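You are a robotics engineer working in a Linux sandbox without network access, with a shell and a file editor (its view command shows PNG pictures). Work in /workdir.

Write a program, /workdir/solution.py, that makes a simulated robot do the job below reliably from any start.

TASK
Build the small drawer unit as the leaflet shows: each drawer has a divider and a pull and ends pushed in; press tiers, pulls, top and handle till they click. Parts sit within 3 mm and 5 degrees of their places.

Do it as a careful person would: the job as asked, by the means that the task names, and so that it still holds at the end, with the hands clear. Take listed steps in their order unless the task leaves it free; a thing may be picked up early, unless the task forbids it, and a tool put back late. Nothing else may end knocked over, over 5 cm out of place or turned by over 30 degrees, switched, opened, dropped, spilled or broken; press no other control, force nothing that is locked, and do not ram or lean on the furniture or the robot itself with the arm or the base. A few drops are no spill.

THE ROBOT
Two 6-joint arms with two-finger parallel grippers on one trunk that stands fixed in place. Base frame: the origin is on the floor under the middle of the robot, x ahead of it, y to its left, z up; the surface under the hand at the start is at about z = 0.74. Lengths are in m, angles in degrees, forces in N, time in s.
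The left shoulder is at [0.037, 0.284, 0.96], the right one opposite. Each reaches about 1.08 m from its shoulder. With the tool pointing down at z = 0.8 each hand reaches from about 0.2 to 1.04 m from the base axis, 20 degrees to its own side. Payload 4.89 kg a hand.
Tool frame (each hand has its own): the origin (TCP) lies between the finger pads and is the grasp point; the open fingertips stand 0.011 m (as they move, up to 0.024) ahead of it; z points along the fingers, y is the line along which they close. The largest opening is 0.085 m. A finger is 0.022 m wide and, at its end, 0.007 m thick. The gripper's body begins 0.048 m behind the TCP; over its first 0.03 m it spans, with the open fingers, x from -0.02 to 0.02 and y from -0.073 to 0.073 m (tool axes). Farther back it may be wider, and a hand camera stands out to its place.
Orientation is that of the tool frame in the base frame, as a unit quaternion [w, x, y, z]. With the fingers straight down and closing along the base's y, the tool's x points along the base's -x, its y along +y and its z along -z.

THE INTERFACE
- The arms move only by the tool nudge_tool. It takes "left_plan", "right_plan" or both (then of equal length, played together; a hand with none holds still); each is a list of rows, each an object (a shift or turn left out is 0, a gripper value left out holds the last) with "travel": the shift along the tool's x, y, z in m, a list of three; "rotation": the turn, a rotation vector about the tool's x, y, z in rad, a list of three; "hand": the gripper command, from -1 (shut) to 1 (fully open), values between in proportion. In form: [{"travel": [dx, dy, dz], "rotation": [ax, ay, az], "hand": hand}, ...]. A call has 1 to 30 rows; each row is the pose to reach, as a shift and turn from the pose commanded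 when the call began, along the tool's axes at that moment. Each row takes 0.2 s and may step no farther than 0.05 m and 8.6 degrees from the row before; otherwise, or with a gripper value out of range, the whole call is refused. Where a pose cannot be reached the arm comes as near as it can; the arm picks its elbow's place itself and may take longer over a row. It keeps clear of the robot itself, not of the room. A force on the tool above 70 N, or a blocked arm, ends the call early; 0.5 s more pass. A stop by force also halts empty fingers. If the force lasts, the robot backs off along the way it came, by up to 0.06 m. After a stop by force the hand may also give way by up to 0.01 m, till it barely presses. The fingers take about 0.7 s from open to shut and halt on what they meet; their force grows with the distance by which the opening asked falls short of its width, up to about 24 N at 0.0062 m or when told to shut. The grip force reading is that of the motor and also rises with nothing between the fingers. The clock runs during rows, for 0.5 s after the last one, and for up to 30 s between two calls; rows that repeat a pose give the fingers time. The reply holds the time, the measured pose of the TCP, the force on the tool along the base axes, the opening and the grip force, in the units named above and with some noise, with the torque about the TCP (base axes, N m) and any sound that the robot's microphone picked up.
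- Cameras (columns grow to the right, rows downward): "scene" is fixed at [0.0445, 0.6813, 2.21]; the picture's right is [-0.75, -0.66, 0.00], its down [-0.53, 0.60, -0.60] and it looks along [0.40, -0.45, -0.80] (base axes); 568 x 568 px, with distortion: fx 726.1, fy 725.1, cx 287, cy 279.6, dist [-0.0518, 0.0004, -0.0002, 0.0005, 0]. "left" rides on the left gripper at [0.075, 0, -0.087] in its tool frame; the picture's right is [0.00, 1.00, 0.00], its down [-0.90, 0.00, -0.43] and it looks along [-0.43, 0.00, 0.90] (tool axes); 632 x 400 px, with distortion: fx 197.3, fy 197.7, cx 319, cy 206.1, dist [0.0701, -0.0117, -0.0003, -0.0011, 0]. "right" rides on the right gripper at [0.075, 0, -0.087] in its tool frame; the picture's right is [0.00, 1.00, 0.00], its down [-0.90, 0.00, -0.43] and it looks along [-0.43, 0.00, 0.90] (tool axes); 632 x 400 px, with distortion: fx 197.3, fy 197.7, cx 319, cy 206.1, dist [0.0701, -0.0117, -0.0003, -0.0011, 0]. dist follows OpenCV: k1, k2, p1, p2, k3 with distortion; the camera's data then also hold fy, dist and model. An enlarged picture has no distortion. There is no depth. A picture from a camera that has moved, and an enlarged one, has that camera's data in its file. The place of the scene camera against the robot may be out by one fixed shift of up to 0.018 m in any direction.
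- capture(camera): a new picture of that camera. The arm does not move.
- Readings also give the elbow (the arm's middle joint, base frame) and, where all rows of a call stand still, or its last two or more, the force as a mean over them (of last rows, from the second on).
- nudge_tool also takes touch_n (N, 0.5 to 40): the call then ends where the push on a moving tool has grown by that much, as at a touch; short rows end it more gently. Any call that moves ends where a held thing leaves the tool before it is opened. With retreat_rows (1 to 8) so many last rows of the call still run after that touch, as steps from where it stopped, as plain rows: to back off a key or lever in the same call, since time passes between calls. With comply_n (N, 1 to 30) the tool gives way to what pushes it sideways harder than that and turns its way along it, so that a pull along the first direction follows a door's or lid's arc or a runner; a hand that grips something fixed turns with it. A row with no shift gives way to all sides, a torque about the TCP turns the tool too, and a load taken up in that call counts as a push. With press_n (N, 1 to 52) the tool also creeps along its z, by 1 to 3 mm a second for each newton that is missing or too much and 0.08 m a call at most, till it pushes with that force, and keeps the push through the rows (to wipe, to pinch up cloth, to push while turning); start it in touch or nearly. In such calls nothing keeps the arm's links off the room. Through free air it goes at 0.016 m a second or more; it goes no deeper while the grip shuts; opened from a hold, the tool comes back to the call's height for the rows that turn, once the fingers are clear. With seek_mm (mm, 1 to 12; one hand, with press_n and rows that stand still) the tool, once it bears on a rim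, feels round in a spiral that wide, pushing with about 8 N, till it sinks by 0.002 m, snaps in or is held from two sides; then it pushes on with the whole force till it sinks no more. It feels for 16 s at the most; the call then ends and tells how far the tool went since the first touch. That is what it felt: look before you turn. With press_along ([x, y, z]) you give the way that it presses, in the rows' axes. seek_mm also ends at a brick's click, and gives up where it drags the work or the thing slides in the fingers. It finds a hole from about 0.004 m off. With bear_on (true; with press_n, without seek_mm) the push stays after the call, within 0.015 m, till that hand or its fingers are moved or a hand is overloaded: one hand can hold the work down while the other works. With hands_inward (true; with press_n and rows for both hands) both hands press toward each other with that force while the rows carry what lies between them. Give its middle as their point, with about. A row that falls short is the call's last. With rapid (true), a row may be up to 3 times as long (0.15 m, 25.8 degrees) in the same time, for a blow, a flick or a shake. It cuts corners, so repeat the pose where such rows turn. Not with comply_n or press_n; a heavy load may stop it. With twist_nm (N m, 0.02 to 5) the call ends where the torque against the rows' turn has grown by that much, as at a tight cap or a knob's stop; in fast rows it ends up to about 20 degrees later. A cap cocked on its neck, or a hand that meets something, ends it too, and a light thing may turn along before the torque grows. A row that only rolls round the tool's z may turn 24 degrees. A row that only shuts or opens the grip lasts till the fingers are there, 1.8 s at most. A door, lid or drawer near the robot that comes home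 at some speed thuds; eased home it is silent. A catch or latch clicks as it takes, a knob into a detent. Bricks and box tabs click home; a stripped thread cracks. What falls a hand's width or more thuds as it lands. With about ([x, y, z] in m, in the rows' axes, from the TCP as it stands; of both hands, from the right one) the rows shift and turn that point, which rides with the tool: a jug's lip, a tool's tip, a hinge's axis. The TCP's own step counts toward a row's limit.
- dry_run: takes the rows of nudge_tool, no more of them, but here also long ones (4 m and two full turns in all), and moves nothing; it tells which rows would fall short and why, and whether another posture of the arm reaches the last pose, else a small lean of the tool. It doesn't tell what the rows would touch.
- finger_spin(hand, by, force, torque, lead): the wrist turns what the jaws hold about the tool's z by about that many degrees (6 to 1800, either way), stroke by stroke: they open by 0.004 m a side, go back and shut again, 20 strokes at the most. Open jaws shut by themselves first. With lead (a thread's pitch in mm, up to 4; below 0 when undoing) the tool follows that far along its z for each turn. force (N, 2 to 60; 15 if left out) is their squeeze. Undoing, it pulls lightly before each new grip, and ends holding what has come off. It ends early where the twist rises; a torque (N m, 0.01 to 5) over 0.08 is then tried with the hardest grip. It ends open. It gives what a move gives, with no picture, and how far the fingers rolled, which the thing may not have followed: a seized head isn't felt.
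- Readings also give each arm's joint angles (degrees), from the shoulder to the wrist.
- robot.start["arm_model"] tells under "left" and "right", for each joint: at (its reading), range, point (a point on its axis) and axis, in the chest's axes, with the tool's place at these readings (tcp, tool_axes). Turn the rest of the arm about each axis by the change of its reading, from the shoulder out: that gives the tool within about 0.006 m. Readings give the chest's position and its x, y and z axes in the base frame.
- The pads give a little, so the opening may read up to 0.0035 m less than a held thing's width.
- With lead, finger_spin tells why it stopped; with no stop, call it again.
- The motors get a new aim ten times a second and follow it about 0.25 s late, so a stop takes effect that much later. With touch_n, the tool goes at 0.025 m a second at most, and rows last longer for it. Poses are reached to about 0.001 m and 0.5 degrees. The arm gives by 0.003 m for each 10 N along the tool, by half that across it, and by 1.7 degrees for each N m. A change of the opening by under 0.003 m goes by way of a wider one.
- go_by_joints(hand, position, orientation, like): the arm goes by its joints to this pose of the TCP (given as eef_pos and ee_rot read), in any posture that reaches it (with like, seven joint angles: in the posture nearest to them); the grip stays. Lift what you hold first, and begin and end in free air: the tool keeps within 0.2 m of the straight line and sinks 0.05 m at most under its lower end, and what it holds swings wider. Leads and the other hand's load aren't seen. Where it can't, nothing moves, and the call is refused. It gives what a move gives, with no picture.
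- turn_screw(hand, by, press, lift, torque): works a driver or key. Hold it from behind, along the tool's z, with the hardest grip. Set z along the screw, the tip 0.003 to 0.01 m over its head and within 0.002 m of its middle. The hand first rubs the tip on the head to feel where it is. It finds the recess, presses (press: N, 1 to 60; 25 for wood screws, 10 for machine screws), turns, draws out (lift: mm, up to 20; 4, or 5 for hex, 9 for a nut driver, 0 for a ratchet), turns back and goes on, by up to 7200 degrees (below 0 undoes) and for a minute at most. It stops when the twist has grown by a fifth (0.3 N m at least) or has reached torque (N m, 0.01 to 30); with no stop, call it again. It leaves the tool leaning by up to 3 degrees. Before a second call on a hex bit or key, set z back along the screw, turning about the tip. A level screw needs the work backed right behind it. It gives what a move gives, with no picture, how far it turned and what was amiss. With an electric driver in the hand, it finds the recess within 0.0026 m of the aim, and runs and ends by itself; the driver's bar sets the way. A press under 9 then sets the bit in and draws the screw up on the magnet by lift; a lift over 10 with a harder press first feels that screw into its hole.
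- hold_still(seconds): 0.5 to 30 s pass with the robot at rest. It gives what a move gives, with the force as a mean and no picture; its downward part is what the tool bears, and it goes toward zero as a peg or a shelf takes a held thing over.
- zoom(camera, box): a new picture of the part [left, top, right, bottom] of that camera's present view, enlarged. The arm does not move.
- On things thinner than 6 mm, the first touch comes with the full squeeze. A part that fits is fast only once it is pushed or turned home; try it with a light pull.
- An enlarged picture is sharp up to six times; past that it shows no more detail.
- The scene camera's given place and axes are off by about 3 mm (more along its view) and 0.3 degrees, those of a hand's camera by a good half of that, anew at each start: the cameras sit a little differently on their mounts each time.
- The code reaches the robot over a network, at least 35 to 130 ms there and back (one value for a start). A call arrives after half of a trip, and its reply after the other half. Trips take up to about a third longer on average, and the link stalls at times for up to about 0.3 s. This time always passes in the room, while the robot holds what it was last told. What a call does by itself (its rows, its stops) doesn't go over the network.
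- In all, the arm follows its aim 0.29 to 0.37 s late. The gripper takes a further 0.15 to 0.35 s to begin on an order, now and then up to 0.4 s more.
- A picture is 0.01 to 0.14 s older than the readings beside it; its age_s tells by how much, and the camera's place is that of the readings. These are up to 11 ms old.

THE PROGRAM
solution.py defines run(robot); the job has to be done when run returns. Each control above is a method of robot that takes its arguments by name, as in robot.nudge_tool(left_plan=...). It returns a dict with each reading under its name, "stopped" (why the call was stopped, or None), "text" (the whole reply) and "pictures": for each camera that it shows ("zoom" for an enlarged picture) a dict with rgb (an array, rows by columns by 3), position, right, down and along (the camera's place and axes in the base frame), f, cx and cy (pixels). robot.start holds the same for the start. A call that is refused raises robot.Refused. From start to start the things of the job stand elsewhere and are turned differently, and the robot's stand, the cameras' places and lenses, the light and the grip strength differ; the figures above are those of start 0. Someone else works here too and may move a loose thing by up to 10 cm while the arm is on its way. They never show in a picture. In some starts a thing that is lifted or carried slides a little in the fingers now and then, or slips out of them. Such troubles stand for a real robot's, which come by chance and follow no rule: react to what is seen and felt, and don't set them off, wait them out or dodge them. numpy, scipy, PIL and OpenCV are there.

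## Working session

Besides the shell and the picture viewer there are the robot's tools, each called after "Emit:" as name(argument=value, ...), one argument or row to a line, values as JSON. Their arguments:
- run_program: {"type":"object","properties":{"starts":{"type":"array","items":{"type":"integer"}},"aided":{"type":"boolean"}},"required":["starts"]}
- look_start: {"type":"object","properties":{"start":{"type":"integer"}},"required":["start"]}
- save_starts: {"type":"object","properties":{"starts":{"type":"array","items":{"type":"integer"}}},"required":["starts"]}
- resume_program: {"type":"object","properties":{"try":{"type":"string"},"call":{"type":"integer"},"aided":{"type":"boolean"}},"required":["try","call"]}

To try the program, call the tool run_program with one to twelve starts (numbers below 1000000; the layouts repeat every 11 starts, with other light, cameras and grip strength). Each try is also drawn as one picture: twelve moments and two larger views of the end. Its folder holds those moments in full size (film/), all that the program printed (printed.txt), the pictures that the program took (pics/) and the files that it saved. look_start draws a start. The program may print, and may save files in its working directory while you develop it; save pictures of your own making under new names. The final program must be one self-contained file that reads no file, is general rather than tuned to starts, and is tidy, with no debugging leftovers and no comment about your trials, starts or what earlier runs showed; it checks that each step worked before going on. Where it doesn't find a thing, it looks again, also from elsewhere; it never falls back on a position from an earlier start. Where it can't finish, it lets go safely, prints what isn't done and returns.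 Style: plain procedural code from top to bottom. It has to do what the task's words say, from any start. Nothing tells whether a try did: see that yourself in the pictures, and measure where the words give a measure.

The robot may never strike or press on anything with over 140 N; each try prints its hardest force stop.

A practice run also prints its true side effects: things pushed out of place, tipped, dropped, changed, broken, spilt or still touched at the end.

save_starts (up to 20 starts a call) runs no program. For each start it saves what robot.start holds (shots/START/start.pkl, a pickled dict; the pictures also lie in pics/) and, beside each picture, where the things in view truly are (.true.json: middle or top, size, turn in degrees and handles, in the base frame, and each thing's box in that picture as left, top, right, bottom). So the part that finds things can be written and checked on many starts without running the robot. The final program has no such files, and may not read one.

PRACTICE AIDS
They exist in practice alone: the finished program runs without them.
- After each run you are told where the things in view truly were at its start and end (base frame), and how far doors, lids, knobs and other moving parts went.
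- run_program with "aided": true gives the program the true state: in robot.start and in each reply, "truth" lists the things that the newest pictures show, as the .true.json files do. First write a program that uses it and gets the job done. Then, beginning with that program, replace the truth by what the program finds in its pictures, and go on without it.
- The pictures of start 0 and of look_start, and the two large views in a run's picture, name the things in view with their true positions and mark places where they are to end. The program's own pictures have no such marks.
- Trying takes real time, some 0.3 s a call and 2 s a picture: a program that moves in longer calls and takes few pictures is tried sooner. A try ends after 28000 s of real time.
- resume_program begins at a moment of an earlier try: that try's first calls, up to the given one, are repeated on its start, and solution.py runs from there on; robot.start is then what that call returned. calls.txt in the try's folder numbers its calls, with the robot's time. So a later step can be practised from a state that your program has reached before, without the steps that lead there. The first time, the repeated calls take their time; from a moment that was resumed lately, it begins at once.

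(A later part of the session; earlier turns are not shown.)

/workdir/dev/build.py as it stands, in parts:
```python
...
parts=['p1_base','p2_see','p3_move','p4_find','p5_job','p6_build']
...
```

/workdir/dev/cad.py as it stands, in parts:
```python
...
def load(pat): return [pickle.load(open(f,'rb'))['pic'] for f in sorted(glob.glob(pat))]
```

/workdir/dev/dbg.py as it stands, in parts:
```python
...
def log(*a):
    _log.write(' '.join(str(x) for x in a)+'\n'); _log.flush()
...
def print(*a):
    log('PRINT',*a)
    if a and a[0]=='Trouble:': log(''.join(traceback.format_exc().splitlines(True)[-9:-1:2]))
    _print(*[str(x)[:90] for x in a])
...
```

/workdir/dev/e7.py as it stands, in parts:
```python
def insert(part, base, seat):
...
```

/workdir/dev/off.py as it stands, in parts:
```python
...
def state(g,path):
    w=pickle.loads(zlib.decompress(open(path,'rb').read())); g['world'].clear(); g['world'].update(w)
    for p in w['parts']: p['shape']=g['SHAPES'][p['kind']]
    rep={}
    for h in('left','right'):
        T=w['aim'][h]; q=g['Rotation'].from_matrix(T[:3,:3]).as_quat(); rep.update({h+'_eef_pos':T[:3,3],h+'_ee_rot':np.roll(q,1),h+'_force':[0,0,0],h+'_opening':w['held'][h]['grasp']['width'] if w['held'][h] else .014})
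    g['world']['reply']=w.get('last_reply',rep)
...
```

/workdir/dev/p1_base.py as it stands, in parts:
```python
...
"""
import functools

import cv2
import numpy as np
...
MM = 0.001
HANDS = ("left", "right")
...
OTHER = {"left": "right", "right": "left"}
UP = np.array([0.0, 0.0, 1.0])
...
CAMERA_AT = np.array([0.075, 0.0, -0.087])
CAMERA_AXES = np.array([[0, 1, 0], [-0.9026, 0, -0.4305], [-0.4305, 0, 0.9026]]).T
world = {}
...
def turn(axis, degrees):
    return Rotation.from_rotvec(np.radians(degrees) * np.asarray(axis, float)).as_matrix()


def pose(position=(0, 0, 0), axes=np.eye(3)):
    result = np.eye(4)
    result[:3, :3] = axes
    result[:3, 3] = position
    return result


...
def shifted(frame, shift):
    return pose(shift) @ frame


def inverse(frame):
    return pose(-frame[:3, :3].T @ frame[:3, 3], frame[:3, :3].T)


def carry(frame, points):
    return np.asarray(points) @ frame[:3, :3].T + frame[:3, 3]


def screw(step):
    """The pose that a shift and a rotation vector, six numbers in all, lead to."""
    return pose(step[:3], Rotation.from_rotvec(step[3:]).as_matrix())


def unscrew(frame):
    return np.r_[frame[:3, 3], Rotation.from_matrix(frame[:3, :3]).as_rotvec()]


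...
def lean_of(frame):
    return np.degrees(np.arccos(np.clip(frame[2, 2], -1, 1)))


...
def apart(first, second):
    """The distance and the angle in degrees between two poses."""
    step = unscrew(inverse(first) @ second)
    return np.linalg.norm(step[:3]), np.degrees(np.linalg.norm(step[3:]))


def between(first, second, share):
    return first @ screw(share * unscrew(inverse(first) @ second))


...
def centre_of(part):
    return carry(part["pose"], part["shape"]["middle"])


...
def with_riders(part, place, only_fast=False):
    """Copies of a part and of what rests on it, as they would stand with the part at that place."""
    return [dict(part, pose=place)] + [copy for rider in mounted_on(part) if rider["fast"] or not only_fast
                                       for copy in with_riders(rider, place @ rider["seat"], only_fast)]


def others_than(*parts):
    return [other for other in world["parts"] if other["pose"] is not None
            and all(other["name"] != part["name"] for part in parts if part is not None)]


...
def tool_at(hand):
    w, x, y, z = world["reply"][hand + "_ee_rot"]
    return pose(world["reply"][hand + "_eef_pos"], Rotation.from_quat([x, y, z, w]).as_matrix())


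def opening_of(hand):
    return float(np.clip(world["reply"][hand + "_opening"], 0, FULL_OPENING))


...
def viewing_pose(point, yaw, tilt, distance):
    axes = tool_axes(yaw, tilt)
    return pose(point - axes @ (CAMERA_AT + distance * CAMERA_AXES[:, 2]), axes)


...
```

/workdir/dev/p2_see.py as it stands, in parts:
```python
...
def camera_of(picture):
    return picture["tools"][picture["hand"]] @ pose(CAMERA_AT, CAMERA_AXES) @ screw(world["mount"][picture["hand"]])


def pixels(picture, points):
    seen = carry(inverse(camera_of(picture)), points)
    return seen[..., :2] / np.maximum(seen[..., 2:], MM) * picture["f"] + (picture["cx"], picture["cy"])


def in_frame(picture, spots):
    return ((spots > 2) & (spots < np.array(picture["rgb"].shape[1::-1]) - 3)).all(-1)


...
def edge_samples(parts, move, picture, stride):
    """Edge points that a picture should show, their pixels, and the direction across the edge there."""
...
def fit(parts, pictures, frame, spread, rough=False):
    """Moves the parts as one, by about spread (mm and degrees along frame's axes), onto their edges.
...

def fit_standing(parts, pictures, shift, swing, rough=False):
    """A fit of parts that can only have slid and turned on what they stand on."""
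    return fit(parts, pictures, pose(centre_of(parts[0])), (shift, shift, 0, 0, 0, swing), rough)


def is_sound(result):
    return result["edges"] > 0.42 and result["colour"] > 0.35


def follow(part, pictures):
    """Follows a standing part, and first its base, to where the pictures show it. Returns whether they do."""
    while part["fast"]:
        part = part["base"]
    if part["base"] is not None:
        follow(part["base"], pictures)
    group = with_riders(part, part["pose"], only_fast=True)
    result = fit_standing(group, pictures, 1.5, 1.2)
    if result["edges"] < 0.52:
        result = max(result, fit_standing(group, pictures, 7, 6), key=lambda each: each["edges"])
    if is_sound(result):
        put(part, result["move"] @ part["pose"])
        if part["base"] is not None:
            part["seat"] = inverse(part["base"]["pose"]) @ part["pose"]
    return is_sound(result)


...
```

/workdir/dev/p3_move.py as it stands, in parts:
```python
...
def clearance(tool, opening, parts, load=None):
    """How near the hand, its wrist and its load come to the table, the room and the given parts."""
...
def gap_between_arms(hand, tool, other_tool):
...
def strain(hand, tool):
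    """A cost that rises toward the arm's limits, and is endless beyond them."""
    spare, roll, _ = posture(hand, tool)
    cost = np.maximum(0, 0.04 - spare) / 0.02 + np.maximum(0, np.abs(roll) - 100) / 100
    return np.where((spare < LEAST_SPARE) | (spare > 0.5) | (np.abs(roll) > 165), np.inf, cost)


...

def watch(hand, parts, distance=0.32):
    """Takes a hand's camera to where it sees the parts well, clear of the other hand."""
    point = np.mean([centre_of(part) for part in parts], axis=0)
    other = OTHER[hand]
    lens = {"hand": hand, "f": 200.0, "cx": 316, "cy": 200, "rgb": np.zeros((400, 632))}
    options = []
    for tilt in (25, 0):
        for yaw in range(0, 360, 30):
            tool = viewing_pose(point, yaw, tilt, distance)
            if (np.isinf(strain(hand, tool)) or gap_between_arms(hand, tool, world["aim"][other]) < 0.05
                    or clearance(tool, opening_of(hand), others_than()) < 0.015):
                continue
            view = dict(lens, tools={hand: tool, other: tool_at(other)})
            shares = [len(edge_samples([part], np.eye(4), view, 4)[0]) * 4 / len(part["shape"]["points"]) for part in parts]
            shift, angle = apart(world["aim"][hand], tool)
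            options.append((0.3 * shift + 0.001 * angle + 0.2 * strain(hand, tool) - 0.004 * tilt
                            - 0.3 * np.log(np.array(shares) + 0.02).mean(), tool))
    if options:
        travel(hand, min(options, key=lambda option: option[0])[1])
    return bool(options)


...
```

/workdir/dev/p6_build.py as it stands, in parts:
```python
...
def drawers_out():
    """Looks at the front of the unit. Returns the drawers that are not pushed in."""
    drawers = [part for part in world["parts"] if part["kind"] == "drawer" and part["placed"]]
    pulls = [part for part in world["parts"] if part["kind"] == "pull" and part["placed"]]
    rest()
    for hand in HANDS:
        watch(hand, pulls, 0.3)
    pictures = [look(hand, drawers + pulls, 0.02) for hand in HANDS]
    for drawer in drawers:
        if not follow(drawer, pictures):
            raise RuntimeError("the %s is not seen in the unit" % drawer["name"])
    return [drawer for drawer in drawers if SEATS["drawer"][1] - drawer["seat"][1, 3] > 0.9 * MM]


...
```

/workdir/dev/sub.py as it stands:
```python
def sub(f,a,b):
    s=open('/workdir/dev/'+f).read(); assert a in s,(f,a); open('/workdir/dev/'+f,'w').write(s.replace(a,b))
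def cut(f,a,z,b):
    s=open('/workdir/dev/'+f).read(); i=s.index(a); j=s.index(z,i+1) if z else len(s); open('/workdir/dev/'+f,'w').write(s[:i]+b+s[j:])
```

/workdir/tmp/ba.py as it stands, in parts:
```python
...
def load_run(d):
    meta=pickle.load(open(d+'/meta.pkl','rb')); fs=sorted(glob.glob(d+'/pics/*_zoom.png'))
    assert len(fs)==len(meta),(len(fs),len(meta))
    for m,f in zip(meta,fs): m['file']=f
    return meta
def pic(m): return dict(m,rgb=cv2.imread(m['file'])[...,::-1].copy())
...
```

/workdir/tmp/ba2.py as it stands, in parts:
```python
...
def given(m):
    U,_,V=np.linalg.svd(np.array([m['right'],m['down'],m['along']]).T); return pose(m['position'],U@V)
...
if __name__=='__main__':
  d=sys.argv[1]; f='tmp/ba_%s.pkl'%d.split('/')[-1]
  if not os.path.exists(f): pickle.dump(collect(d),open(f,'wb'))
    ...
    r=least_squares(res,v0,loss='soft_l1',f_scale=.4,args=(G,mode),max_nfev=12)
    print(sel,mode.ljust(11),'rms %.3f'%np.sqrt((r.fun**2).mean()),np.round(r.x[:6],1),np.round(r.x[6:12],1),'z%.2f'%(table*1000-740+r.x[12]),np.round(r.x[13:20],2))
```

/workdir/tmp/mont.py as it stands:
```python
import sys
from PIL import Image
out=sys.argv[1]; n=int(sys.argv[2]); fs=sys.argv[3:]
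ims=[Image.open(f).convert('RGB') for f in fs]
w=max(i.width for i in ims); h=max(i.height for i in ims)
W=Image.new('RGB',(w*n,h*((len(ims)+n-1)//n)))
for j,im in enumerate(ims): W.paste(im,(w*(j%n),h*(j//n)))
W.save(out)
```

Emit:
resume_program(
  try="018_start5",
  call=199,
)

```text
start 5: the program ran to its end; ended at 798 s after 142 calls; force stops 0; side effects: none; picture: runs/019_start5/film.png
truly, at the start (base frame, m): grey tier middle [0.701, -0.099, 0.765], turned -75.0 degrees; frosted drawer middle [0.689, -0.264, 0.758], turned -91.0 degrees; drawer divider middle [0.84, 0.255, 0.761], turned -109.0 degrees; frosted drawer middle [0.73, -0.409, 0.758], turned -93.0 degrees; drawer divider middle [0.874, 0.244, 0.761], turned -109.0 degrees; frosted drawer middle [0.922, -0.136, 0.758], turned -104.0 degrees; drawer divider middle [0.907, 0.232, 0.761], turned -109.0 degrees; purple tier middle [0.702, 0.262, 0.765], turned 124.0 degrees; yellow tier middle [0.711, 0.077, 0.765], turned -88.0 degrees; top tray middle [0.917, 0.053, 0.748], turned 27.0 degrees; carry handle middle [0.942, 0.22, 0.767], turned -109.0 degrees; drawer pull middle [0.857, -0.347, 0.749], turned -113.0 degrees; drawer pull middle [0.986, -0.263, 0.749], turned 68.0 degrees; drawer pull middle [0.897, -0.282, 0.749], turned -148.0 degrees; boxwood sprig middle [0.667, 0.387, 0.771], turned -90.0 degrees; boxwood sprig middle [0.721, 0.387, 0.771], turned -90.0 degrees
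truly, at the end (base frame, m): grey tier middle [0.758, -0.072, 0.765], turned -89.0 degrees; frosted drawer middle [0.756, -0.073, 0.761], turned -89.0 degrees; drawer divider middle [0.84, 0.255, 0.761], turned -109.0 degrees; frosted drawer middle [0.757, -0.079, 0.811], turned -90.0 degrees; drawer divider middle [0.873, 0.244, 0.761], turned -109.0 degrees; frosted drawer middle [0.635, -0.247, 0.758], turned -75.0 degrees; drawer divider middle [0.77, -0.071, 0.781], turned -95.0 degrees; purple tier middle [0.702, 0.262, 0.765], turned 124.0 degrees; yellow tier middle [0.711, 0.077, 0.765], turned -88.0 degrees; top tray middle [0.917, 0.053, 0.748], turned 27.0 degrees; carry handle middle [0.941, 0.221, 0.767], turned -109.0 degrees; drawer pull middle [0.686, -0.074, 0.77], turned -89.0 degrees; drawer pull middle [0.672, -0.062, 0.749], turned 148.0 degrees; drawer pull middle [0.678, 0.003, 0.752], turned 105.0 degrees; boxwood sprig middle [0.667, 0.387, 0.771], turned -90.0 degrees; yellow grass sprig middle [0.667, 0.453, 0.771], turned -90.0 degrees
Trouble: the right hand was stopped on its way: the arm fell short
Trouble: the left hand was stopped on its way: the arm fell short
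Trouble: the pull 3 is not seen on its seat
Trouble: the pull 3 is not seen on its seat
Trouble: no pull is to be seen
Trouble: no pull is to be seen
Not done: pull, divider, top tray, handle
```

```bash
cd /workdir; python tmp/mont.py tmp/a.png 1 runs/018_start1/fit093.jpg runs/018_start1/fit108.jpg; grep -n "e0.2[0-9]" runs/018_start1/log.txt | cut -c1-140
```

```text
84:  fit12 drawer 3 ['r', 'l'] e0.22 c0.63 [119, 86] [-1.0, -1.3, -1.1, -0.94, -0.13, 0.35]
365:  fit88 pull 3 ['r', 'l'] e0.26 c0.29 [147, 102] [-0.6, -0.6, -0.1, 1.22, -3.18, -0.05]
```

View /workdir/tmp/a.png

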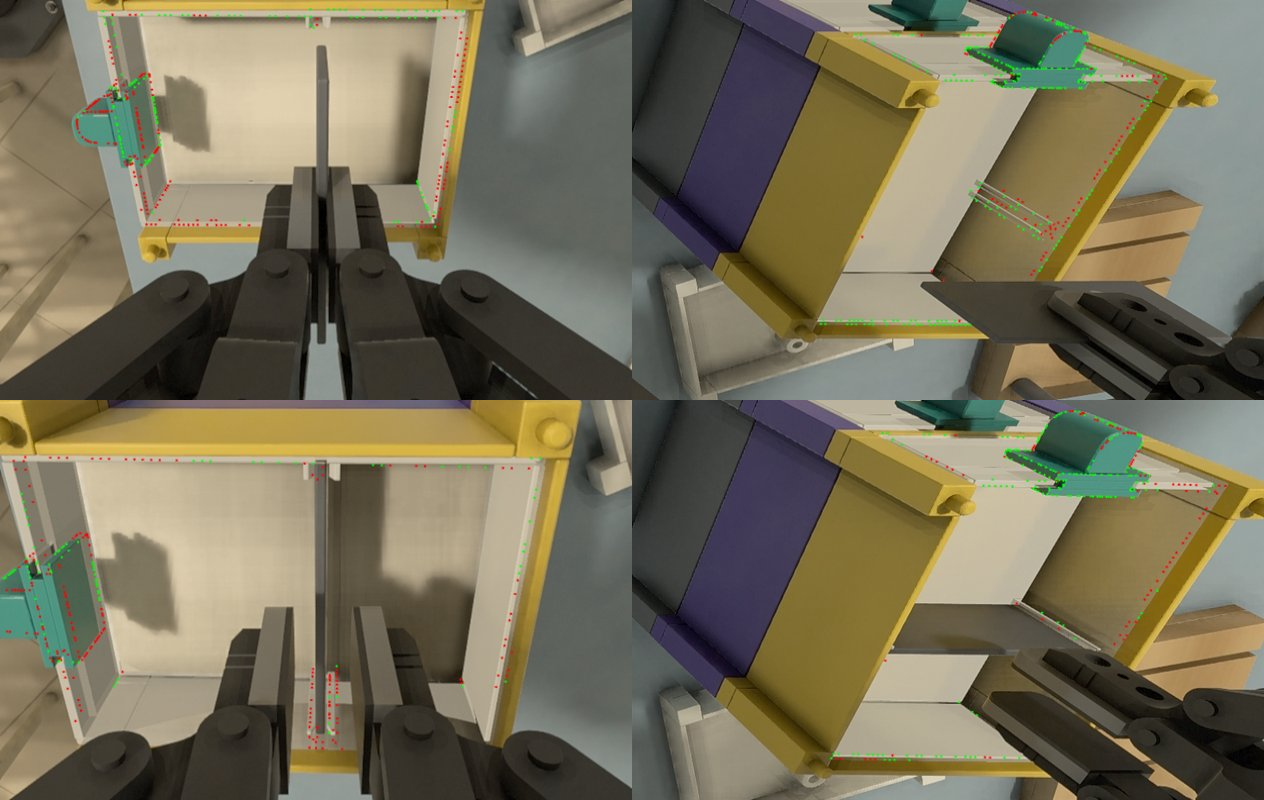

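```bash
cd /workdir; cat > tmp/c2.py <<'E'
import sys; sys.path.insert(0,'tmp')
from ba import *
d=sys.argv[1]; meta=load_run(d); states=sorted(glob.glob(d+'/state_*.pkl')); calls=[int(s[-7:-4]) for s in states]
rows=[]
for m in meta:
    k=max([0]+[j for j,c in enumerate(calls) if c<m['call']]); state(g,states[k]); p=pic(m)
    if m['call']>21:
        for q,(n,T) in zip(world['parts'],m['parts']): q['pose']=T
    Gs=[]
    for q in world['parts']:
        if q['kind'] in('tier','tray','drawer') and q['base'] is None and q['pose'] is not None and lean_of(q['pose'])<.01 and abs(q['pose'][2,3]-world['table'])<1e-4: Gs.append(with_riders(q,q['pose'],True))
    for G in Gs:
        c=np.mean([centre_of(x) for x in G],0)
        if not in_frame(p,pixels(p,c)): continue
        r=fit(G,[p],pose(c),(1.5,1.5,1.5,.3,.3,.6))
        if r['edges']>.62 and len(r['pairs'][0][1])>420:
            s=unscrew(inverse(pose(c))@r['move']@pose(c)); C=camera_of(p); ray=c-C[:3,3]; D=np.linalg.norm(ray)
            rows.append((m['hand'],m['call'],G[0]['name'][:8],len(G),D,np.degrees(np.arccos(-ray[2]/D)),180-lean_of(m['tools'][m['hand']]),s[2]*1000+(world['table']-.74)*1000,len(r['pairs'][0][1]),r['edges'],C[:3,:3].T@ray/D,m['tools'][m['hand']][:3,3]))
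pickle.dump(rows,open('tmp/rows_%s.pkl'%d[-1],'wb'))
for h in HANDS:
  for lo,hi in((0,.17),(.17,.26),(.26,.35),(.35,.45),(.45,1)):
    for t0,t1 in((0,12),(12,40)):
      R=[r for r in rows if r[0]==h and lo<r[4]<=hi and t0<=r[6]<t1]
      if R: print(h,'D',lo,hi,'tilt',t0,'n',len(R),'dz %.2f +- %.2f'%(np.mean([r[7] for r in R]),np.std([r[7] for r in R])),'view %.0f'%np.mean([r[5] for r in R]))
E
(python tmp/c2.py runs/018_start1 > tmp/o1 2>&1 &); python tmp/c2.py runs/018_start5 > tmp/o2 2>&1; sleep 15; cat tmp/o1; echo; cat tmp/o2
```

```text
left D 0.17 0.26 tilt 0 n 7 dz -0.42 +- 0.38 view 23
left D 0.17 0.26 tilt 12 n 2 dz -0.23 +- 0.11 view 50
left D 0.26 0.35 tilt 0 n 2 dz -1.18 +- 0.55 view 30
left D 0.26 0.35 tilt 12 n 7 dz -1.15 +- 0.44 view 47
left D 0.35 0.45 tilt 0 n 3 dz -1.40 +- 0.11 view 24
left D 0.35 0.45 tilt 12 n 7 dz -0.34 +- 0.82 view 42
left D 0.45 1 tilt 0 n 5 dz -1.27 +- 0.35 view 50
right D 0.17 0.26 tilt 0 n 11 dz -1.18 +- 0.42 view 28
right D 0.17 0.26 tilt 12 n 1 dz -0.92 +- 0.00 view 43
right D 0.26 0.35 tilt 0 n 5 dz -1.20 +- 0.60 view 31
right D 0.26 0.35 tilt 12 n 2 dz -1.11 +- 0.02 view 36
right D 0.35 0.45 tilt 0 n 2 dz -0.80 +- 0.42 view 32
right D 0.35 0.45 tilt 12 n 7 dz -0.97 +- 0.41 view 38
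right D 0.45 1 tilt 0 n 18 dz -0.97 +- 0.18 view 52

left D 0.17 0.26 tilt 0 n 13 dz -0.11 +- 0.78 view 26
left D 0.26 0.35 tilt 0 n 4 dz 0.51 +- 0.46 view 26
left D 0.26 0.35 tilt 12 n 6 dz -1.02 +- 0.40 view 45
left D 0.35 0.45 tilt 0 n 5 dz -0.97 +- 0.52 view 29
left D 0.35 0.45 tilt 12 n 6 dz -0.76 +- 0.72 view 38
left D 0.45 1 tilt 0 n 3 dz -1.00 +- 0.05 view 53
right D 0.17 0.26 tilt 0 n 11 dz -0.33 +- 0.28 view 30
right D 0.17 0.26 tilt 12 n 1 dz -0.11 +- 0.00 view 45
right D 0.26 0.35 tilt 0 n 3 dz -0.11 +- 0.43 view 24
right D 0.35 0.45 tilt 0 n 4 dz -0.15 +- 0.33 view 28
right D 0.35 0.45 tilt 12 n 12 dz -0.49 +- 0.29 view 42
right D 0.45 1 tilt 0 n 12 dz -0.88 +- 0.33 view 49
```

```bash
cd /workdir; cat > tmp/ba3.py <<'E'
import sys; sys.path.insert(0,'tmp')
from ba2 import *
d=sys.argv[1]; meta,groups,m0,table=pickle.load(open('tmp/ba_%s.pkl'%d.split('/')[-1],'rb'))
U=np.r_[[MM]*3,[np.radians(.1)]*3]
off={}
for h in HANDS:
    ms=[m for m in meta if m['hand']==h]; N=[m['tools'][h]@pose(CAMERA_AT,CAMERA_AXES) for m in ms]
    off[h]=(np.mean([(given(m)-n)[:3,3] for m,n in zip(ms,N)],0),np.mean([Rotation.from_matrix(given(m)[:3,:3]@n[:3,:3].T).as_rotvec() for m,n in zip(ms,N)],0))
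    print(h,(off[h][0]*1000).round(2),np.degrees(off[h][1]).round(3))
def cam(m,mode):
    h=m['hand']; C=m['tools'][h]@pose(CAMERA_AT,CAMERA_AXES); G=given(m); G=pose(G[:3,3]-off[h][0],Rotation.from_rotvec(-off[h][1]).as_matrix()@G[:3,:3])
    return G if 'given' in mode else between(C,G,.5) if 'avg' in mode else C
def res(v,G,mode,cams):
    out=[v[:12]*.1,v[12:20]*.05]
    for (c,P,_),(x,y,w) in zip(G,v[20:].reshape(-1,3)):
        M=pose(c+MM*np.r_[x,y,v[12]],turn(UP,w))@np.diag([1+('sc' in mode)*v[16]*.001]*2+[1+('sc' in mode)*v[17]*.001,1])@pose(-c)
        for m,pts,sp,ac in P:
            h=m['hand']; k=HANDS.index(h); C=cams[m['call']]
            if 'free' in mode and k==0: C=shifted(C,v[13:16]*MM)
            s=carry(inverse(C@screw(U*v[6*k:6*k+6])),carry(M,pts))
            out.append(((s[:,:2]/s[:,2:]*m['f']+(m['cx'],m['cy'])+('px' in mode)*v[18:20]-sp)*ac).sum(1))
    return np.concatenate(out)
for sel in ('s','su'):
   G=[x for x in groups if x[2] in sel]
   for mode in('tool','avg','given','given sc','given sc free','given sc free px'):
    v0=np.zeros(20+3*len(G)); v0[:12]=np.r_[m0['left']/U,m0['right']/U]
    r=least_squares(res,v0,loss='soft_l1',f_scale=.4,args=(G,mode,{m['call']:cam(m,mode) for m in meta}),max_nfev=12)
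    print(sel,mode.ljust(16),'rms %.3f'%np.sqrt((r.fun**2).mean()),np.round(r.x[:6],1),np.round(r.x[6:12],1),'z%.2f'%(table*1000-740+r.x[12]),np.round(r.x[13:20],1))
E
(python tmp/ba3.py runs/018_start1 > tmp/o1 2>&1 &); python tmp/ba3.py runs/018_start5 > tmp/o2 2>&1; sleep 10; cat tmp/o1; echo; cat tmp/o2
```

```text
left [ 0.35 -2.08 -0.07] [-0.036  0.063  0.008]
right [ 0.33 -1.17  0.1 ] [-0.035  0.067 -0.009]
s tool             rms 0.502 [ 1.3  0.1  0.2  0.3  0.6 -0.1] [-1.8 -0.7 -0.9  0.3  0.1 -1.3] z-0.10 [-0.  0.  0.  0. -0.  0.  0.]
s avg              rms 0.457 [ 1.4  0.2  0.7  0.6  0.4 -0.2] [-1.8 -0.9 -0.7  0.2  0.1 -1.1] z-0.49 [-0.  0.  0. -0. -0. -0. -0.]
s given            rms 0.451 [ 1.6  0.3  1.2  0.9  0.2 -0.4] [-1.7 -1.  -0.6  0.1  0.1 -1. ] z-0.85 [-0.  0. -0. -0. -0.  0. -0.]
s given sc         rms 0.441 [ 1.6  0.3  1.1  0.9  0.2 -0.4] [-1.8 -1.  -0.6  0.1  0.2 -1. ] z-0.59 [ -0.   -0.   -0.   -0.5 -12.3   0.    0. ]
s given sc free    rms 0.438 [ 1.6 -0.1  1.5  0.5  0.2 -0.5] [-1.8 -0.9 -0.7  0.2  0.3 -1. ] z-0.59 [ -0.3   0.3   0.7   0.1 -11.5  -0.   -0. ]
s given sc free px rms 0.437 [ 1.5 -0.1  1.5  0.4 -0.  -0.6] [-1.9 -0.8 -0.8  0.1  0.1 -1.1] z-0.55 [ -0.3   0.3   0.7   0.  -11.1  -0.3   0.1]
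su tool             rms 0.612 [ 1.4  0.5 -0.5  0.2  0.4 -0.2] [-2.   0.1 -1.9  1.3  0.2 -0.7] z0.85 [ 0. -0.  0.  0. -0. -0.  0.]
su avg              rms 0.567 [ 1.5  0.5 -0.4  0.1  0.2 -0.2] [-1.7  0.2 -1.9  1.5 -0.2 -0.7] z0.79 [-0. -0. -0.  0. -0. -0.  0.]
su given            rms 0.577 [ 1.5  0.6 -0.3  0.1  0.1 -0.2] [-1.5  0.3 -1.9  1.6 -0.7 -0.7] z0.79 [ 0.  0.  0.  0. -0. -0. -0.]
su given sc         rms 0.563 [ 1.5  0.6  0.   0.3  0.1 -0.2] [-1.6  0.3 -1.7  1.7 -0.5 -0.6] z0.56 [ 0.   0.   0.  -1.6  1.8  0.  -0. ]
su given sc free    rms 0.537 [ 1.6 -0.3  1.4  0.3 -0.  -0.5] [-1.6 -0.2 -1.3  1.2 -0.1 -1.2] z0.03 [-0.3  0.5  1.3 -0.7  2.2 -0.   0. ]
su given sc free px rms 0.532 [ 1.5 -0.4  1.6  0.8 -0.2 -0.6] [-1.8 -0.4 -1.3  1.2 -0.1 -1.1] z0.06 [-0.2  0.5  1.5 -0.6  1.4 -0.4 -0.4]
```

```bash
cd /workdir; sleep 15; cat tmp/o1
```

```text
(no output)
```

```bash
cd /workdir; sleep 20; cat tmp/o1; ps aux | grep -c "ba3"; uptime
```

```text
left [ 1.03 -1.74 -0.06] [ 0.042 -0.002  0.056]
right [ 0.72 -0.89  0.12] [0.04  0.004 0.056]
s tool             rms 0.515 [-1.5  1.8  1.7 -1.5 -0.6  0.8] [-2.2  2.  -0.5 -1.6  0.7  2.5] z-0.61 [ 0. -0.  0.  0.  0.  0. -0.]
s avg              rms 0.462 [-1.4  1.7  1.8 -2.  -0.7  0.9] [-2.2  2.1 -0.8 -1.9  0.8  2.1] z-0.42 [-0. -0.  0. -0.  0. -0. -0.]
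s given            rms 0.453 [-1.2  1.6  1.8 -2.4 -0.8  0.9] [-2.1  2.2 -1.2 -2.1  0.8  1.6] z-0.23 [-0. -0. -0.  0.  0.  0. -0.]
s given sc         rms 0.445 [-1.2  1.8  1.6 -2.3 -1.   1. ] [-2.2  2.4 -1.4 -2.1  1.   1.7] z0.18 [-0.  -0.  -0.  -1.  -9.2  0.   0. ]
s given sc free    rms 0.442 [-1.2  1.7  1.7 -2.5 -0.9  0.8] [-2.2  2.5 -1.4 -1.8  1.1  1.5] z0.24 [-0.3 -0.1  0.1 -1.1 -9.7 -0.   0. ]
s given sc free px rms 0.439 [-1.3  1.7  1.7 -2.6 -1.2  0.7] [-2.4  2.5 -1.4 -1.8  0.7  1.5] z0.25 [-0.3 -0.1  0.1 -1.1 -9.8 -0.5  0. ]
su tool             rms 0.639 [-1.4  2.1  0.9 -1.9 -1.1  1.1] [-2.1  2.6 -1.7 -1.2  0.2  1.8] z0.54 [-0.  0. -0. -0.  0. -0. -0.]
su avg              rms 0.604 [-1.6  2.1  0.8 -2.3 -0.7  1.3] [-2.   2.9 -1.8 -1.   0.1  1.7] z0.73 [-0. -0. -0. -0.  0. -0. -0.]
su given            rms 0.624 [-1.8  2.1  0.6 -2.6 -0.4  1.5] [-2.   3.2 -1.9 -0.9  0.   1.5] z1.00 [-0.  0. -0.  0.  0.  0. -0.]
su given sc         rms 0.594 [-1.7  2.2  1.2 -2.2 -0.6  1.5] [-1.9  3.2 -1.5 -0.6  0.2  1.6] z0.68 [-0.  -0.   0.  -2.5  0.8 -0.   0. ]
su given sc free    rms 0.593 [-1.8  2.1  1.3 -2.1 -0.5  1.5] [-1.9  3.3 -1.5 -0.6  0.2  1.5] z0.84 [-0.1 -0.   0.2 -2.7  0.7 -0.  -0. ]
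su given sc free px rms 0.573 [-1.9  2.2  1.4 -1.9 -1.3  1.2] [-2.6  3.3 -1.8 -0.9  0.2  1.6] z1.29 [ 0.1 -0.2  0.6 -2.8 -0.4 -1.1 -0.1]
1
 20:46:01 up  3:03,  0 users,  load average: 0.40, 1.12, 0.83
```

```bash
cd /workdir; cat > tmp/ed.py <<'E'
import sys; sys.path.insert(0,'dev')
from sub import *
cut('p2_see.py','def fit_standing','def is_sound','''def fit_standing(parts, pictures, shift, swing, rough=False):
    """A fit of parts that can only have slid and turned on what they stand on. The cameras may misjudge the height."""
    result = fit(parts, pictures, pose(centre_of(parts[0])), (shift, shift, 0 if rough else 0.4, 0, 0, swing), rough)
    result["move"][2, 3] = 0
    return result


''')
sub('p2_see.py','''        result = max(result, fit_standing(group, pictures, 7, 6), key=lambda each: each["edges"])
''','''        wider = fit_standing(group, pictures, 7, 6)
        result = wider if wider["edges"] > result["edges"] + 0.05 else result
''')
cut('p3_move.py','def watch','    if options:\n        travel','''def watch(hand, parts):
    """Takes a hand's camera to where it sees the parts well, clear of the other hand."""
    point = np.mean([centre_of(part) for part in parts], axis=0)
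    other = OTHER[hand]
    lens = {"hand": hand, "f": 200.0, "cx": 316, "cy": 200, "rgb": np.zeros((400, 632))}
    options = []
    for distance, tilt, yaw in itertools.product((0.31, 0.36, 0.42), (25, 0), range(0, 360, 30)):
        tool = viewing_pose(point, yaw, tilt, distance)
        if (np.isinf(strain(hand, tool)) or gap_between_arms(hand, tool, world["aim"][other]) < 0.05
                or clearance(tool, opening_of(hand), others_than()) < 0.015):
            continue
        view = dict(lens, tools={hand: tool, other: tool_at(other)})
        shares = [len(edge_samples([part], np.eye(4), view, 4)[0]) * 4 / len(part["shape"]["points"]) for part in parts]
        shift, angle = apart(world["aim"][hand], tool)
        options.append((0.3 * shift + 0.001 * angle + 0.2 * strain(hand, tool) - 0.004 * tilt + 2 * distance
                        - 0.3 * np.log(np.array(shares) + 0.02).mean(), tool))
''')
sub('p3_move.py','    return bool(options)\n','')
sub('p6_build.py','watch(hand, pulls, 0.3)','watch(hand, pulls)')
sub('p1_base.py','import functools\n','import functools\nimport itertools\n')
E
python tmp/ed.py; sed -i '/^def drawers_out/d' dev/e7.py; python dev/build.py e7; python tmp/ev.py runs/018_start1 | cut -c1-40
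```

```text
drawer 3     n1  a [-0.8 -1.1  0.3] | al
pull 2       n1  a [-1.1 -0.2  0. ] | al
divider 1    n3  a [-1.1 -0.1 -0.1] | al
purple tier  n1  a [ 0.3 -0.4 -0.2] | al
drawer 2     n1  a [0.4 0.1 0. ] | all [
pull 1       n1  a [-0.7  0.8 -0.2] | al
divider 2    n1  a [0.4 1.3 0. ] | all [
yellow tier  n1  a [ 0.4 -0.2  0.1] | al
drawer 1     n1  a [-0.4  0.4 -0. ] | al
pull 3       n3  a [-1.1  0.2 -0.2] | al
divider 3    n8  a [ 0.5  1.5 -0.2] | al
top tray     n2  a [-0.1  0.6 -0.1] | al
handle       n10 a [-1.3  1.2 -0.1] | al
```

Emit:
run_program(
  starts=[11,13],
)

```text
start 11: the program ran to its end; ended at 804 s after 354 calls; force stops 0; side effects: none; picture: runs/020_start11/film.png
truly, at the start (base frame, m): grey tier middle [0.856, -0.133, 0.765], turned 89.0 degrees; frosted drawer middle [0.709, -0.208, 0.758], turned -89.0 degrees; drawer divider middle [0.822, 0.253, 0.761], turned -94.0 degrees; frosted drawer middle [0.731, -0.409, 0.758], turned -36.0 degrees; drawer divider middle [0.857, 0.25, 0.761], turned -94.0 degrees; frosted drawer middle [0.885, -0.324, 0.758], turned 175.0 degrees; drawer divider middle [0.892, 0.248, 0.761], turned -94.0 degrees; purple tier middle [0.699, 0.245, 0.765], turned 116.0 degrees; yellow tier middle [0.687, -0.035, 0.765], turned -18.0 degrees; top tray middle [0.879, 0.099, 0.748], turned 98.0 degrees; carry handle middle [0.929, 0.245, 0.767], turned -94.0 degrees; drawer pull middle [0.955, -0.478, 0.749], turned -18.0 degrees; drawer pull middle [0.968, -0.369, 0.749], turned -72.0 degrees; drawer pull middle [1.016, -0.222, 0.749], turned -178.0 degrees; boxwood sprig middle [0.667, 0.387, 0.771], turned -90.0 degrees; boxwood sprig middle [0.721, 0.387, 0.771],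 turned -90.0 degrees
truly, at the end (base frame, m): grey tier middle [0.75, -0.011, 0.765], turned -91.0 degrees; frosted drawer middle [0.749, -0.011, 0.761], turned -91.0 degrees; drawer divider middle [0.762, -0.012, 0.849], turned -91.0 degrees; frosted drawer middle [0.749, -0.012, 0.849], turned -91.0 degrees; drawer divider middle [0.761, -0.011, 0.761], turned -91.0 degrees; frosted drawer middle [0.749, -0.011, 0.805], turned -91.0 degrees; drawer divider middle [0.761, -0.011, 0.805], turned -91.0 degrees; purple tier middle [0.75, -0.011, 0.809], turned -91.0 degrees; yellow tier middle [0.75, -0.011, 0.853], turned -91.0 degrees; top tray middle [0.75, -0.011, 0.88], turned 89.0 degrees; carry handle middle [0.75, -0.011, 0.897], turned -91.0 degrees; drawer pull middle [0.679, -0.01, 0.77], turned -91.0 degrees; drawer pull middle [0.679, -0.01, 0.814], turned -91.0 degrees; drawer pull middle [0.679, -0.011, 0.858], turned -91.0 degrees; boxwood sprig middle [0.667, 0.387, 0.771], turned -90.0 degrees; yellow grass sprig middle [0.667, 0.453, 0.771], turned -90.0 degrees
Trouble: the pull 3 is not seen on its seat
Done.

start 13: the program ran to its end; ended at 961 s after 374 calls; force stops 0; side effects: none; picture: runs/020_start13/film.png
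truly, at the start (base frame, m): grey tier middle [0.803, -0.103, 0.765], turned 172.0 degrees; frosted drawer middle [0.752, -0.294, 0.758], turned 40.0 degrees; drawer divider middle [0.868, 0.234, 0.761], turned -83.0 degrees; frosted drawer middle [0.752, -0.449, 0.758], turned -74.0 degrees; drawer divider middle [0.903, 0.238, 0.761], turned -83.0 degrees; frosted drawer middle [0.964, -0.106, 0.758], turned 113.0 degrees; drawer divider middle [0.938, 0.242, 0.761], turned -83.0 degrees; purple tier middle [0.748, 0.268, 0.765], turned -168.0 degrees; yellow tier middle [0.778, 0.096, 0.765], turned -86.0 degrees; top tray middle [0.989, 0.061, 0.748], turned -100.0 degrees; carry handle middle [0.974, 0.246, 0.767], turned -83.0 degrees; drawer pull middle [0.879, -0.226, 0.749], turned 53.0 degrees; drawer pull middle [0.96, -0.258, 0.749], turned 125.0 degrees; drawer pull middle [0.866, -0.311, 0.749], turned 149.0 degrees; boxwood sprig middle [0.717, 0.387, 0.771], turned -90.0 degrees; boxwood sprig middle [0.771, 0.387, 0.771], turned -90.0 degrees
truly, at the end (base frame, m): grey tier middle [0.796, -0.057, 0.765], turned -88.0 degrees; frosted drawer middle [0.794, -0.056, 0.805], turned -88.0 degrees; drawer divider middle [0.8, -0.056, 0.761], turned -88.0 degrees; frosted drawer middle [0.787, -0.056, 0.761], turned -88.0 degrees; drawer divider middle [0.806, -0.056, 0.805], turned -88.0 degrees; frosted drawer middle [0.792, -0.056, 0.849], turned -88.0 degrees; drawer divider middle [0.797, -0.058, 0.866], turned -87.0 degrees; purple tier middle [0.796, -0.057, 0.809], turned -88.0 degrees; yellow tier middle [0.796, -0.057, 0.853], turned -88.0 degrees; top tray middle [0.989, 0.061, 0.748], turned -100.0 degrees; carry handle middle [0.974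, 0.246, 0.767], turned -83.0 degrees; drawer pull middle [0.724, -0.058, 0.814], turned -89.0 degrees; drawer pull middle [0.723, -0.058, 0.859], turned -88.0 degrees; drawer pull middle [0.718, -0.059, 0.77], turned -88.0 degrees; boxwood sprig middle [0.717, 0.387, 0.771], turned -90.0 degrees; yellow grass sprig middle [0.717, 0.453, 0.771], turned -90.0 degrees
Trouble: the hand could not draw back from the divider 3
Trouble: there is no place for the divider 3
Trouble: there is no place for the divider 3
Trouble: there is no place for the divider 3
Trouble: there is no place for the divider 3
Trouble: there is no place for the divider 3
Not done: divider, top tray, handle
```

```bash
cd /workdir; python tmp/sum.py 020 -a | cut -c1-260; grep -h -A1 "^SEEK" runs/020_start11/log.txt | head -3 | cut -c1-1000
```

```text
## 020_start11 == end real 1432
@21 grey tier [yellow tier l t25 w3] n1 e0.63 c0.94  down[1035, 270]
@33 grey tier [grey tier r t0 w3] n1 e0.66 c0.70  down[740, -10]
@46 drawer [drawer 3 r t0 w2.4] n2 e0.60 c0.53  ok
@63 pull [pull 2 r t5 w24] n1 e0.52 c0.42  snap #75STOP:stopped in row 2 (right hand): it sank and bears again, or is held from two sides; th ok
@80 divider [divider 2 l t0 w2.9] n1 e0.58 c0.71  #93STOP:stopped in row 2 (left hand): it sank and bears again, or is held from two sides; the ok
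@98 purple tier [purple tier l t0 w3] n1 e0.59 c0.70  snap #110STOP:stopped in row 2 (left hand): it sank and bears again, or is held from two sides; the ok
@115 drawer [drawer 1 r t0 w2.4] n2 e0.62 c0.57  ok
@133 pull [pull 1 r t0 w24] n2 e0.46 c0.54  SLID[-0.2, 0.2, 0.1, -0.72, -3.44, 0.27] #145STOP:stopped in row 2 (right hand): it sank and bears again, or is held from two sides; th snap off[-0.8, -0.1, 1.7, -0.4, -0.21, 0.07]
@154 divider [divider 3 l t0 w2.9] n2 e0.56 c0.70  ok
@176 yellow tier [yellow tier l t25 w3] n1 e0.58 c0.71  snap #188STOP:stopped in row 2 (left hand): it sank and bears again, or is held from two sides; the off[1.3, -0.4, 1.3, 0.01, 0.04, -0.11]
@193 drawer [drawer 2 r t0 w2.4] n2 e0.22 c0.60  off[-0.8, -0.5, 1.3, -0.18, -0.56, 0.14]
@211 pull [pull 3 r t20 w24] n2 e0.26 c0.37  SLID[0.1, 0.5, 0.4, 1.58, 0.18, 1.63] pop SLID[-0.9, 0.6, 1.3, 1.35, 1.57, 0.55] snap #229STOP:stopped in row 2 (right hand): it sank and bears again, or is held from two sides; th !Trouble: the pull 3 is not seen o
@234 recover None n0   lost[]
@249 pull [pull 3 r t0 w24] n1 e0.29 c0.41  snap #262STOP:stopped in row 2 (right hand): it sank and bears again, or is held from two sides; th off[-0.2, -0.5, 1.4, -0.31, 0.19, -1.04]
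@267 divider [divider 1 l t0 w2.9] n1 e0.62 c0.75  #280STOP:stopped in row 2 (left hand): it sank and bears again, or is held from two sides; the off[-0.3, 1.4, 1.9, 2.2, 0.1, -0.02]
@285 top tray [top tray l t0 w3] n1 e0.76 c0.78  pop, snap #297STOP:stopped in row 2 (left hand): it sank and bears again, or is held from two sides; the ok
@302 handle [handle l t0 w10.6] n3 e0.54 c0.76  SLID[-0.1, 0.5, -3.0, 0.68, 7.04, -0.25] #315STOP:stopped in row 2 (left hand): it sank and bears again, or is held from two sides; the SLID[-0.8, 0.2, -2.3, 0.3, 4.16, 0.21] #321STOP:stopped in row 2 (left hand)
@302 push_in ('drawer 2', [1.1, -10.1, 3.0, 0.0, 0.0, - n0  
@302 push_in ('drawer 3', [-0.5, -3.9, 3.0, 0.0, 0.0, 0 n0 e0.34 c0.62  out[0.1, -0.8, 0.1] !Done. 
## 020_start13 == end real 1969
@21 grey tier [grey tier r t0 w3] n1 e0.67 c0.79  down[790, -40]
@33 drawer [drawer 1 r t0 w2.4] n2 e0.65 c0.67  ok
@51 pull [pull 1 r t0 w24] n1 e0.50 c0.61  snap #63STOP:stopped in row 2 (right hand): it sank and bears again, or is held from two sides; th ok
@68 divider [divider 1 l t0 w2.9] n3 e0.30 c0.64  #81STOP:stopped in row 2 (left hand): it sank and bears again, or is held from two sides; the SLID[2.3, -0.0, -2.9, -0.21, -4.82, 0.09] #87STOP:stopped in row 2 (left hand): it sank and bears again, or is held 
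@98 purple tier [purple tier l t5 w3] n1 e0.50 c0.72  off[1.0, -0.5, 1.9, 0.13, 0.17, -0.02] PRESS snap ok
@121 drawer [drawer 2 r t0 w2.4] n2 e0.61 c0.60  ok
@139 pull [pull 2 r t0 w24] n1 e0.57 c0.71  snap #151STOP:stopped in row 2 (right hand): it sank and bears again, or is held from two sides; th ok
@156 divider [divider 2 l t5 w2.9] n3 e0.52 c0.55  #169STOP:stopped in row 2 (left hand): it sank and bears again, or is held from two sides; the SLID[2.0, -0.1, -1.6, -0.17, -10.02, 0.09] #175STOP:stopped in row 2 (left hand): it sank and bears again, or is h
@186 yellow tier [yellow tier l t0 w3] n1 e0.59 c0.62  snap ok
@201 drawer [drawer 3 r t10 w2.4] n1 e0.65 c0.97  down[825, -225]
@214 drawer [drawer 3 r t0 w2.4] n2 e0.24 c0.56  off[-1.1, -0.3, 1.9, 0.29, 0.93, 0.04]
@232 pull [pull 3 r t15 w24] n1 e0.23 c0.39  SLID[-1.3, 0.4, -0.6, 1.13, 2.45, 0.61] snap off[1.5, -0.2, 0.2, 0.36, -1.25, 0.13]
@247 divider [divider 3 l t10 w2.9] n7 e0.24 c0.66  #261STOP:stopped in row 2 (left hand): it sank and bears again, or is held from two sides; the SLID[-2.0, -0.3, -1.4, -0.27, 7.41, 0.4] #267STOP:stopped in row 2 (left hand): it sank and bears again, or is he
@300 recover None n0   lost[]
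@316 divider n0   !Trouble: there is no place for the divider 3
@316 recover None n0   lost[]
@330 divider n0   !Trouble: there is no place for the divider 3
@330 recover None n0   lost[]
@344 divider n0   !Trouble: there is no place for the divider 3
@344 recover None n0   lost[]
@358 divider n0   !Trouble: there is no place for the divider 3
@358 recover None n0   lost[]
@372 divider n0   !Trouble: there is no place for the divider 3 !Not done: divider, top tray, handle
SEEK clock: 194.5 | left_eef_pos: [0.7924, 0.1402, 0.9682] | left_ee_rot: [0.109, 0.845, 0.49, -0.186] | left_force: [0.7, -0.5, 0.9] | left_mean force: [0.02, 0.04, 0.14] | left_ft_torque: [0.02, 0.01, 0.0] | left_opening: 0.014 | left_grip_force: 0.1 | left_joint angles: [4.2, 46.3, 0.0, 50.5, 85.5, 67.6, -117.9] | left_elbow: [0.3662, 0.3906, 1.2539] | right_eef_pos: [0.6697, -0.0086, 0.7885] | right_ee_rot: [0.028, 0.707, 0.706, -0.03] | right_force: [-0.4, 0.6, 1.8] | right_mean force: [-0.6, 0.11, 3.98] | right_ft_torque: [-0.12, -0.08, 0.01] | right_opening: 0.0238 | right_grip_force: 40.7 | right_joint angles: [24.9, 46.7, 0.0, 77.1, 121.7, 94.2, 115.1] | right_elbow: [0.3395, -0.2831, 1.2512] | right joints allow a turn about the tool's z of: [60.0, -290.0] | the right tool went since the first touch: [0.0005, -0.0005, -0.0175] | chest position: [-0.0001, 0.0001, 0.96] | chest axes: [[1.0, 0.0, 0.0001], [0.0, 1.0, 0.0], [-0.00
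REL [2.6, -0.9, 0.3, 0.24, -0.74, -0.2]
--
```

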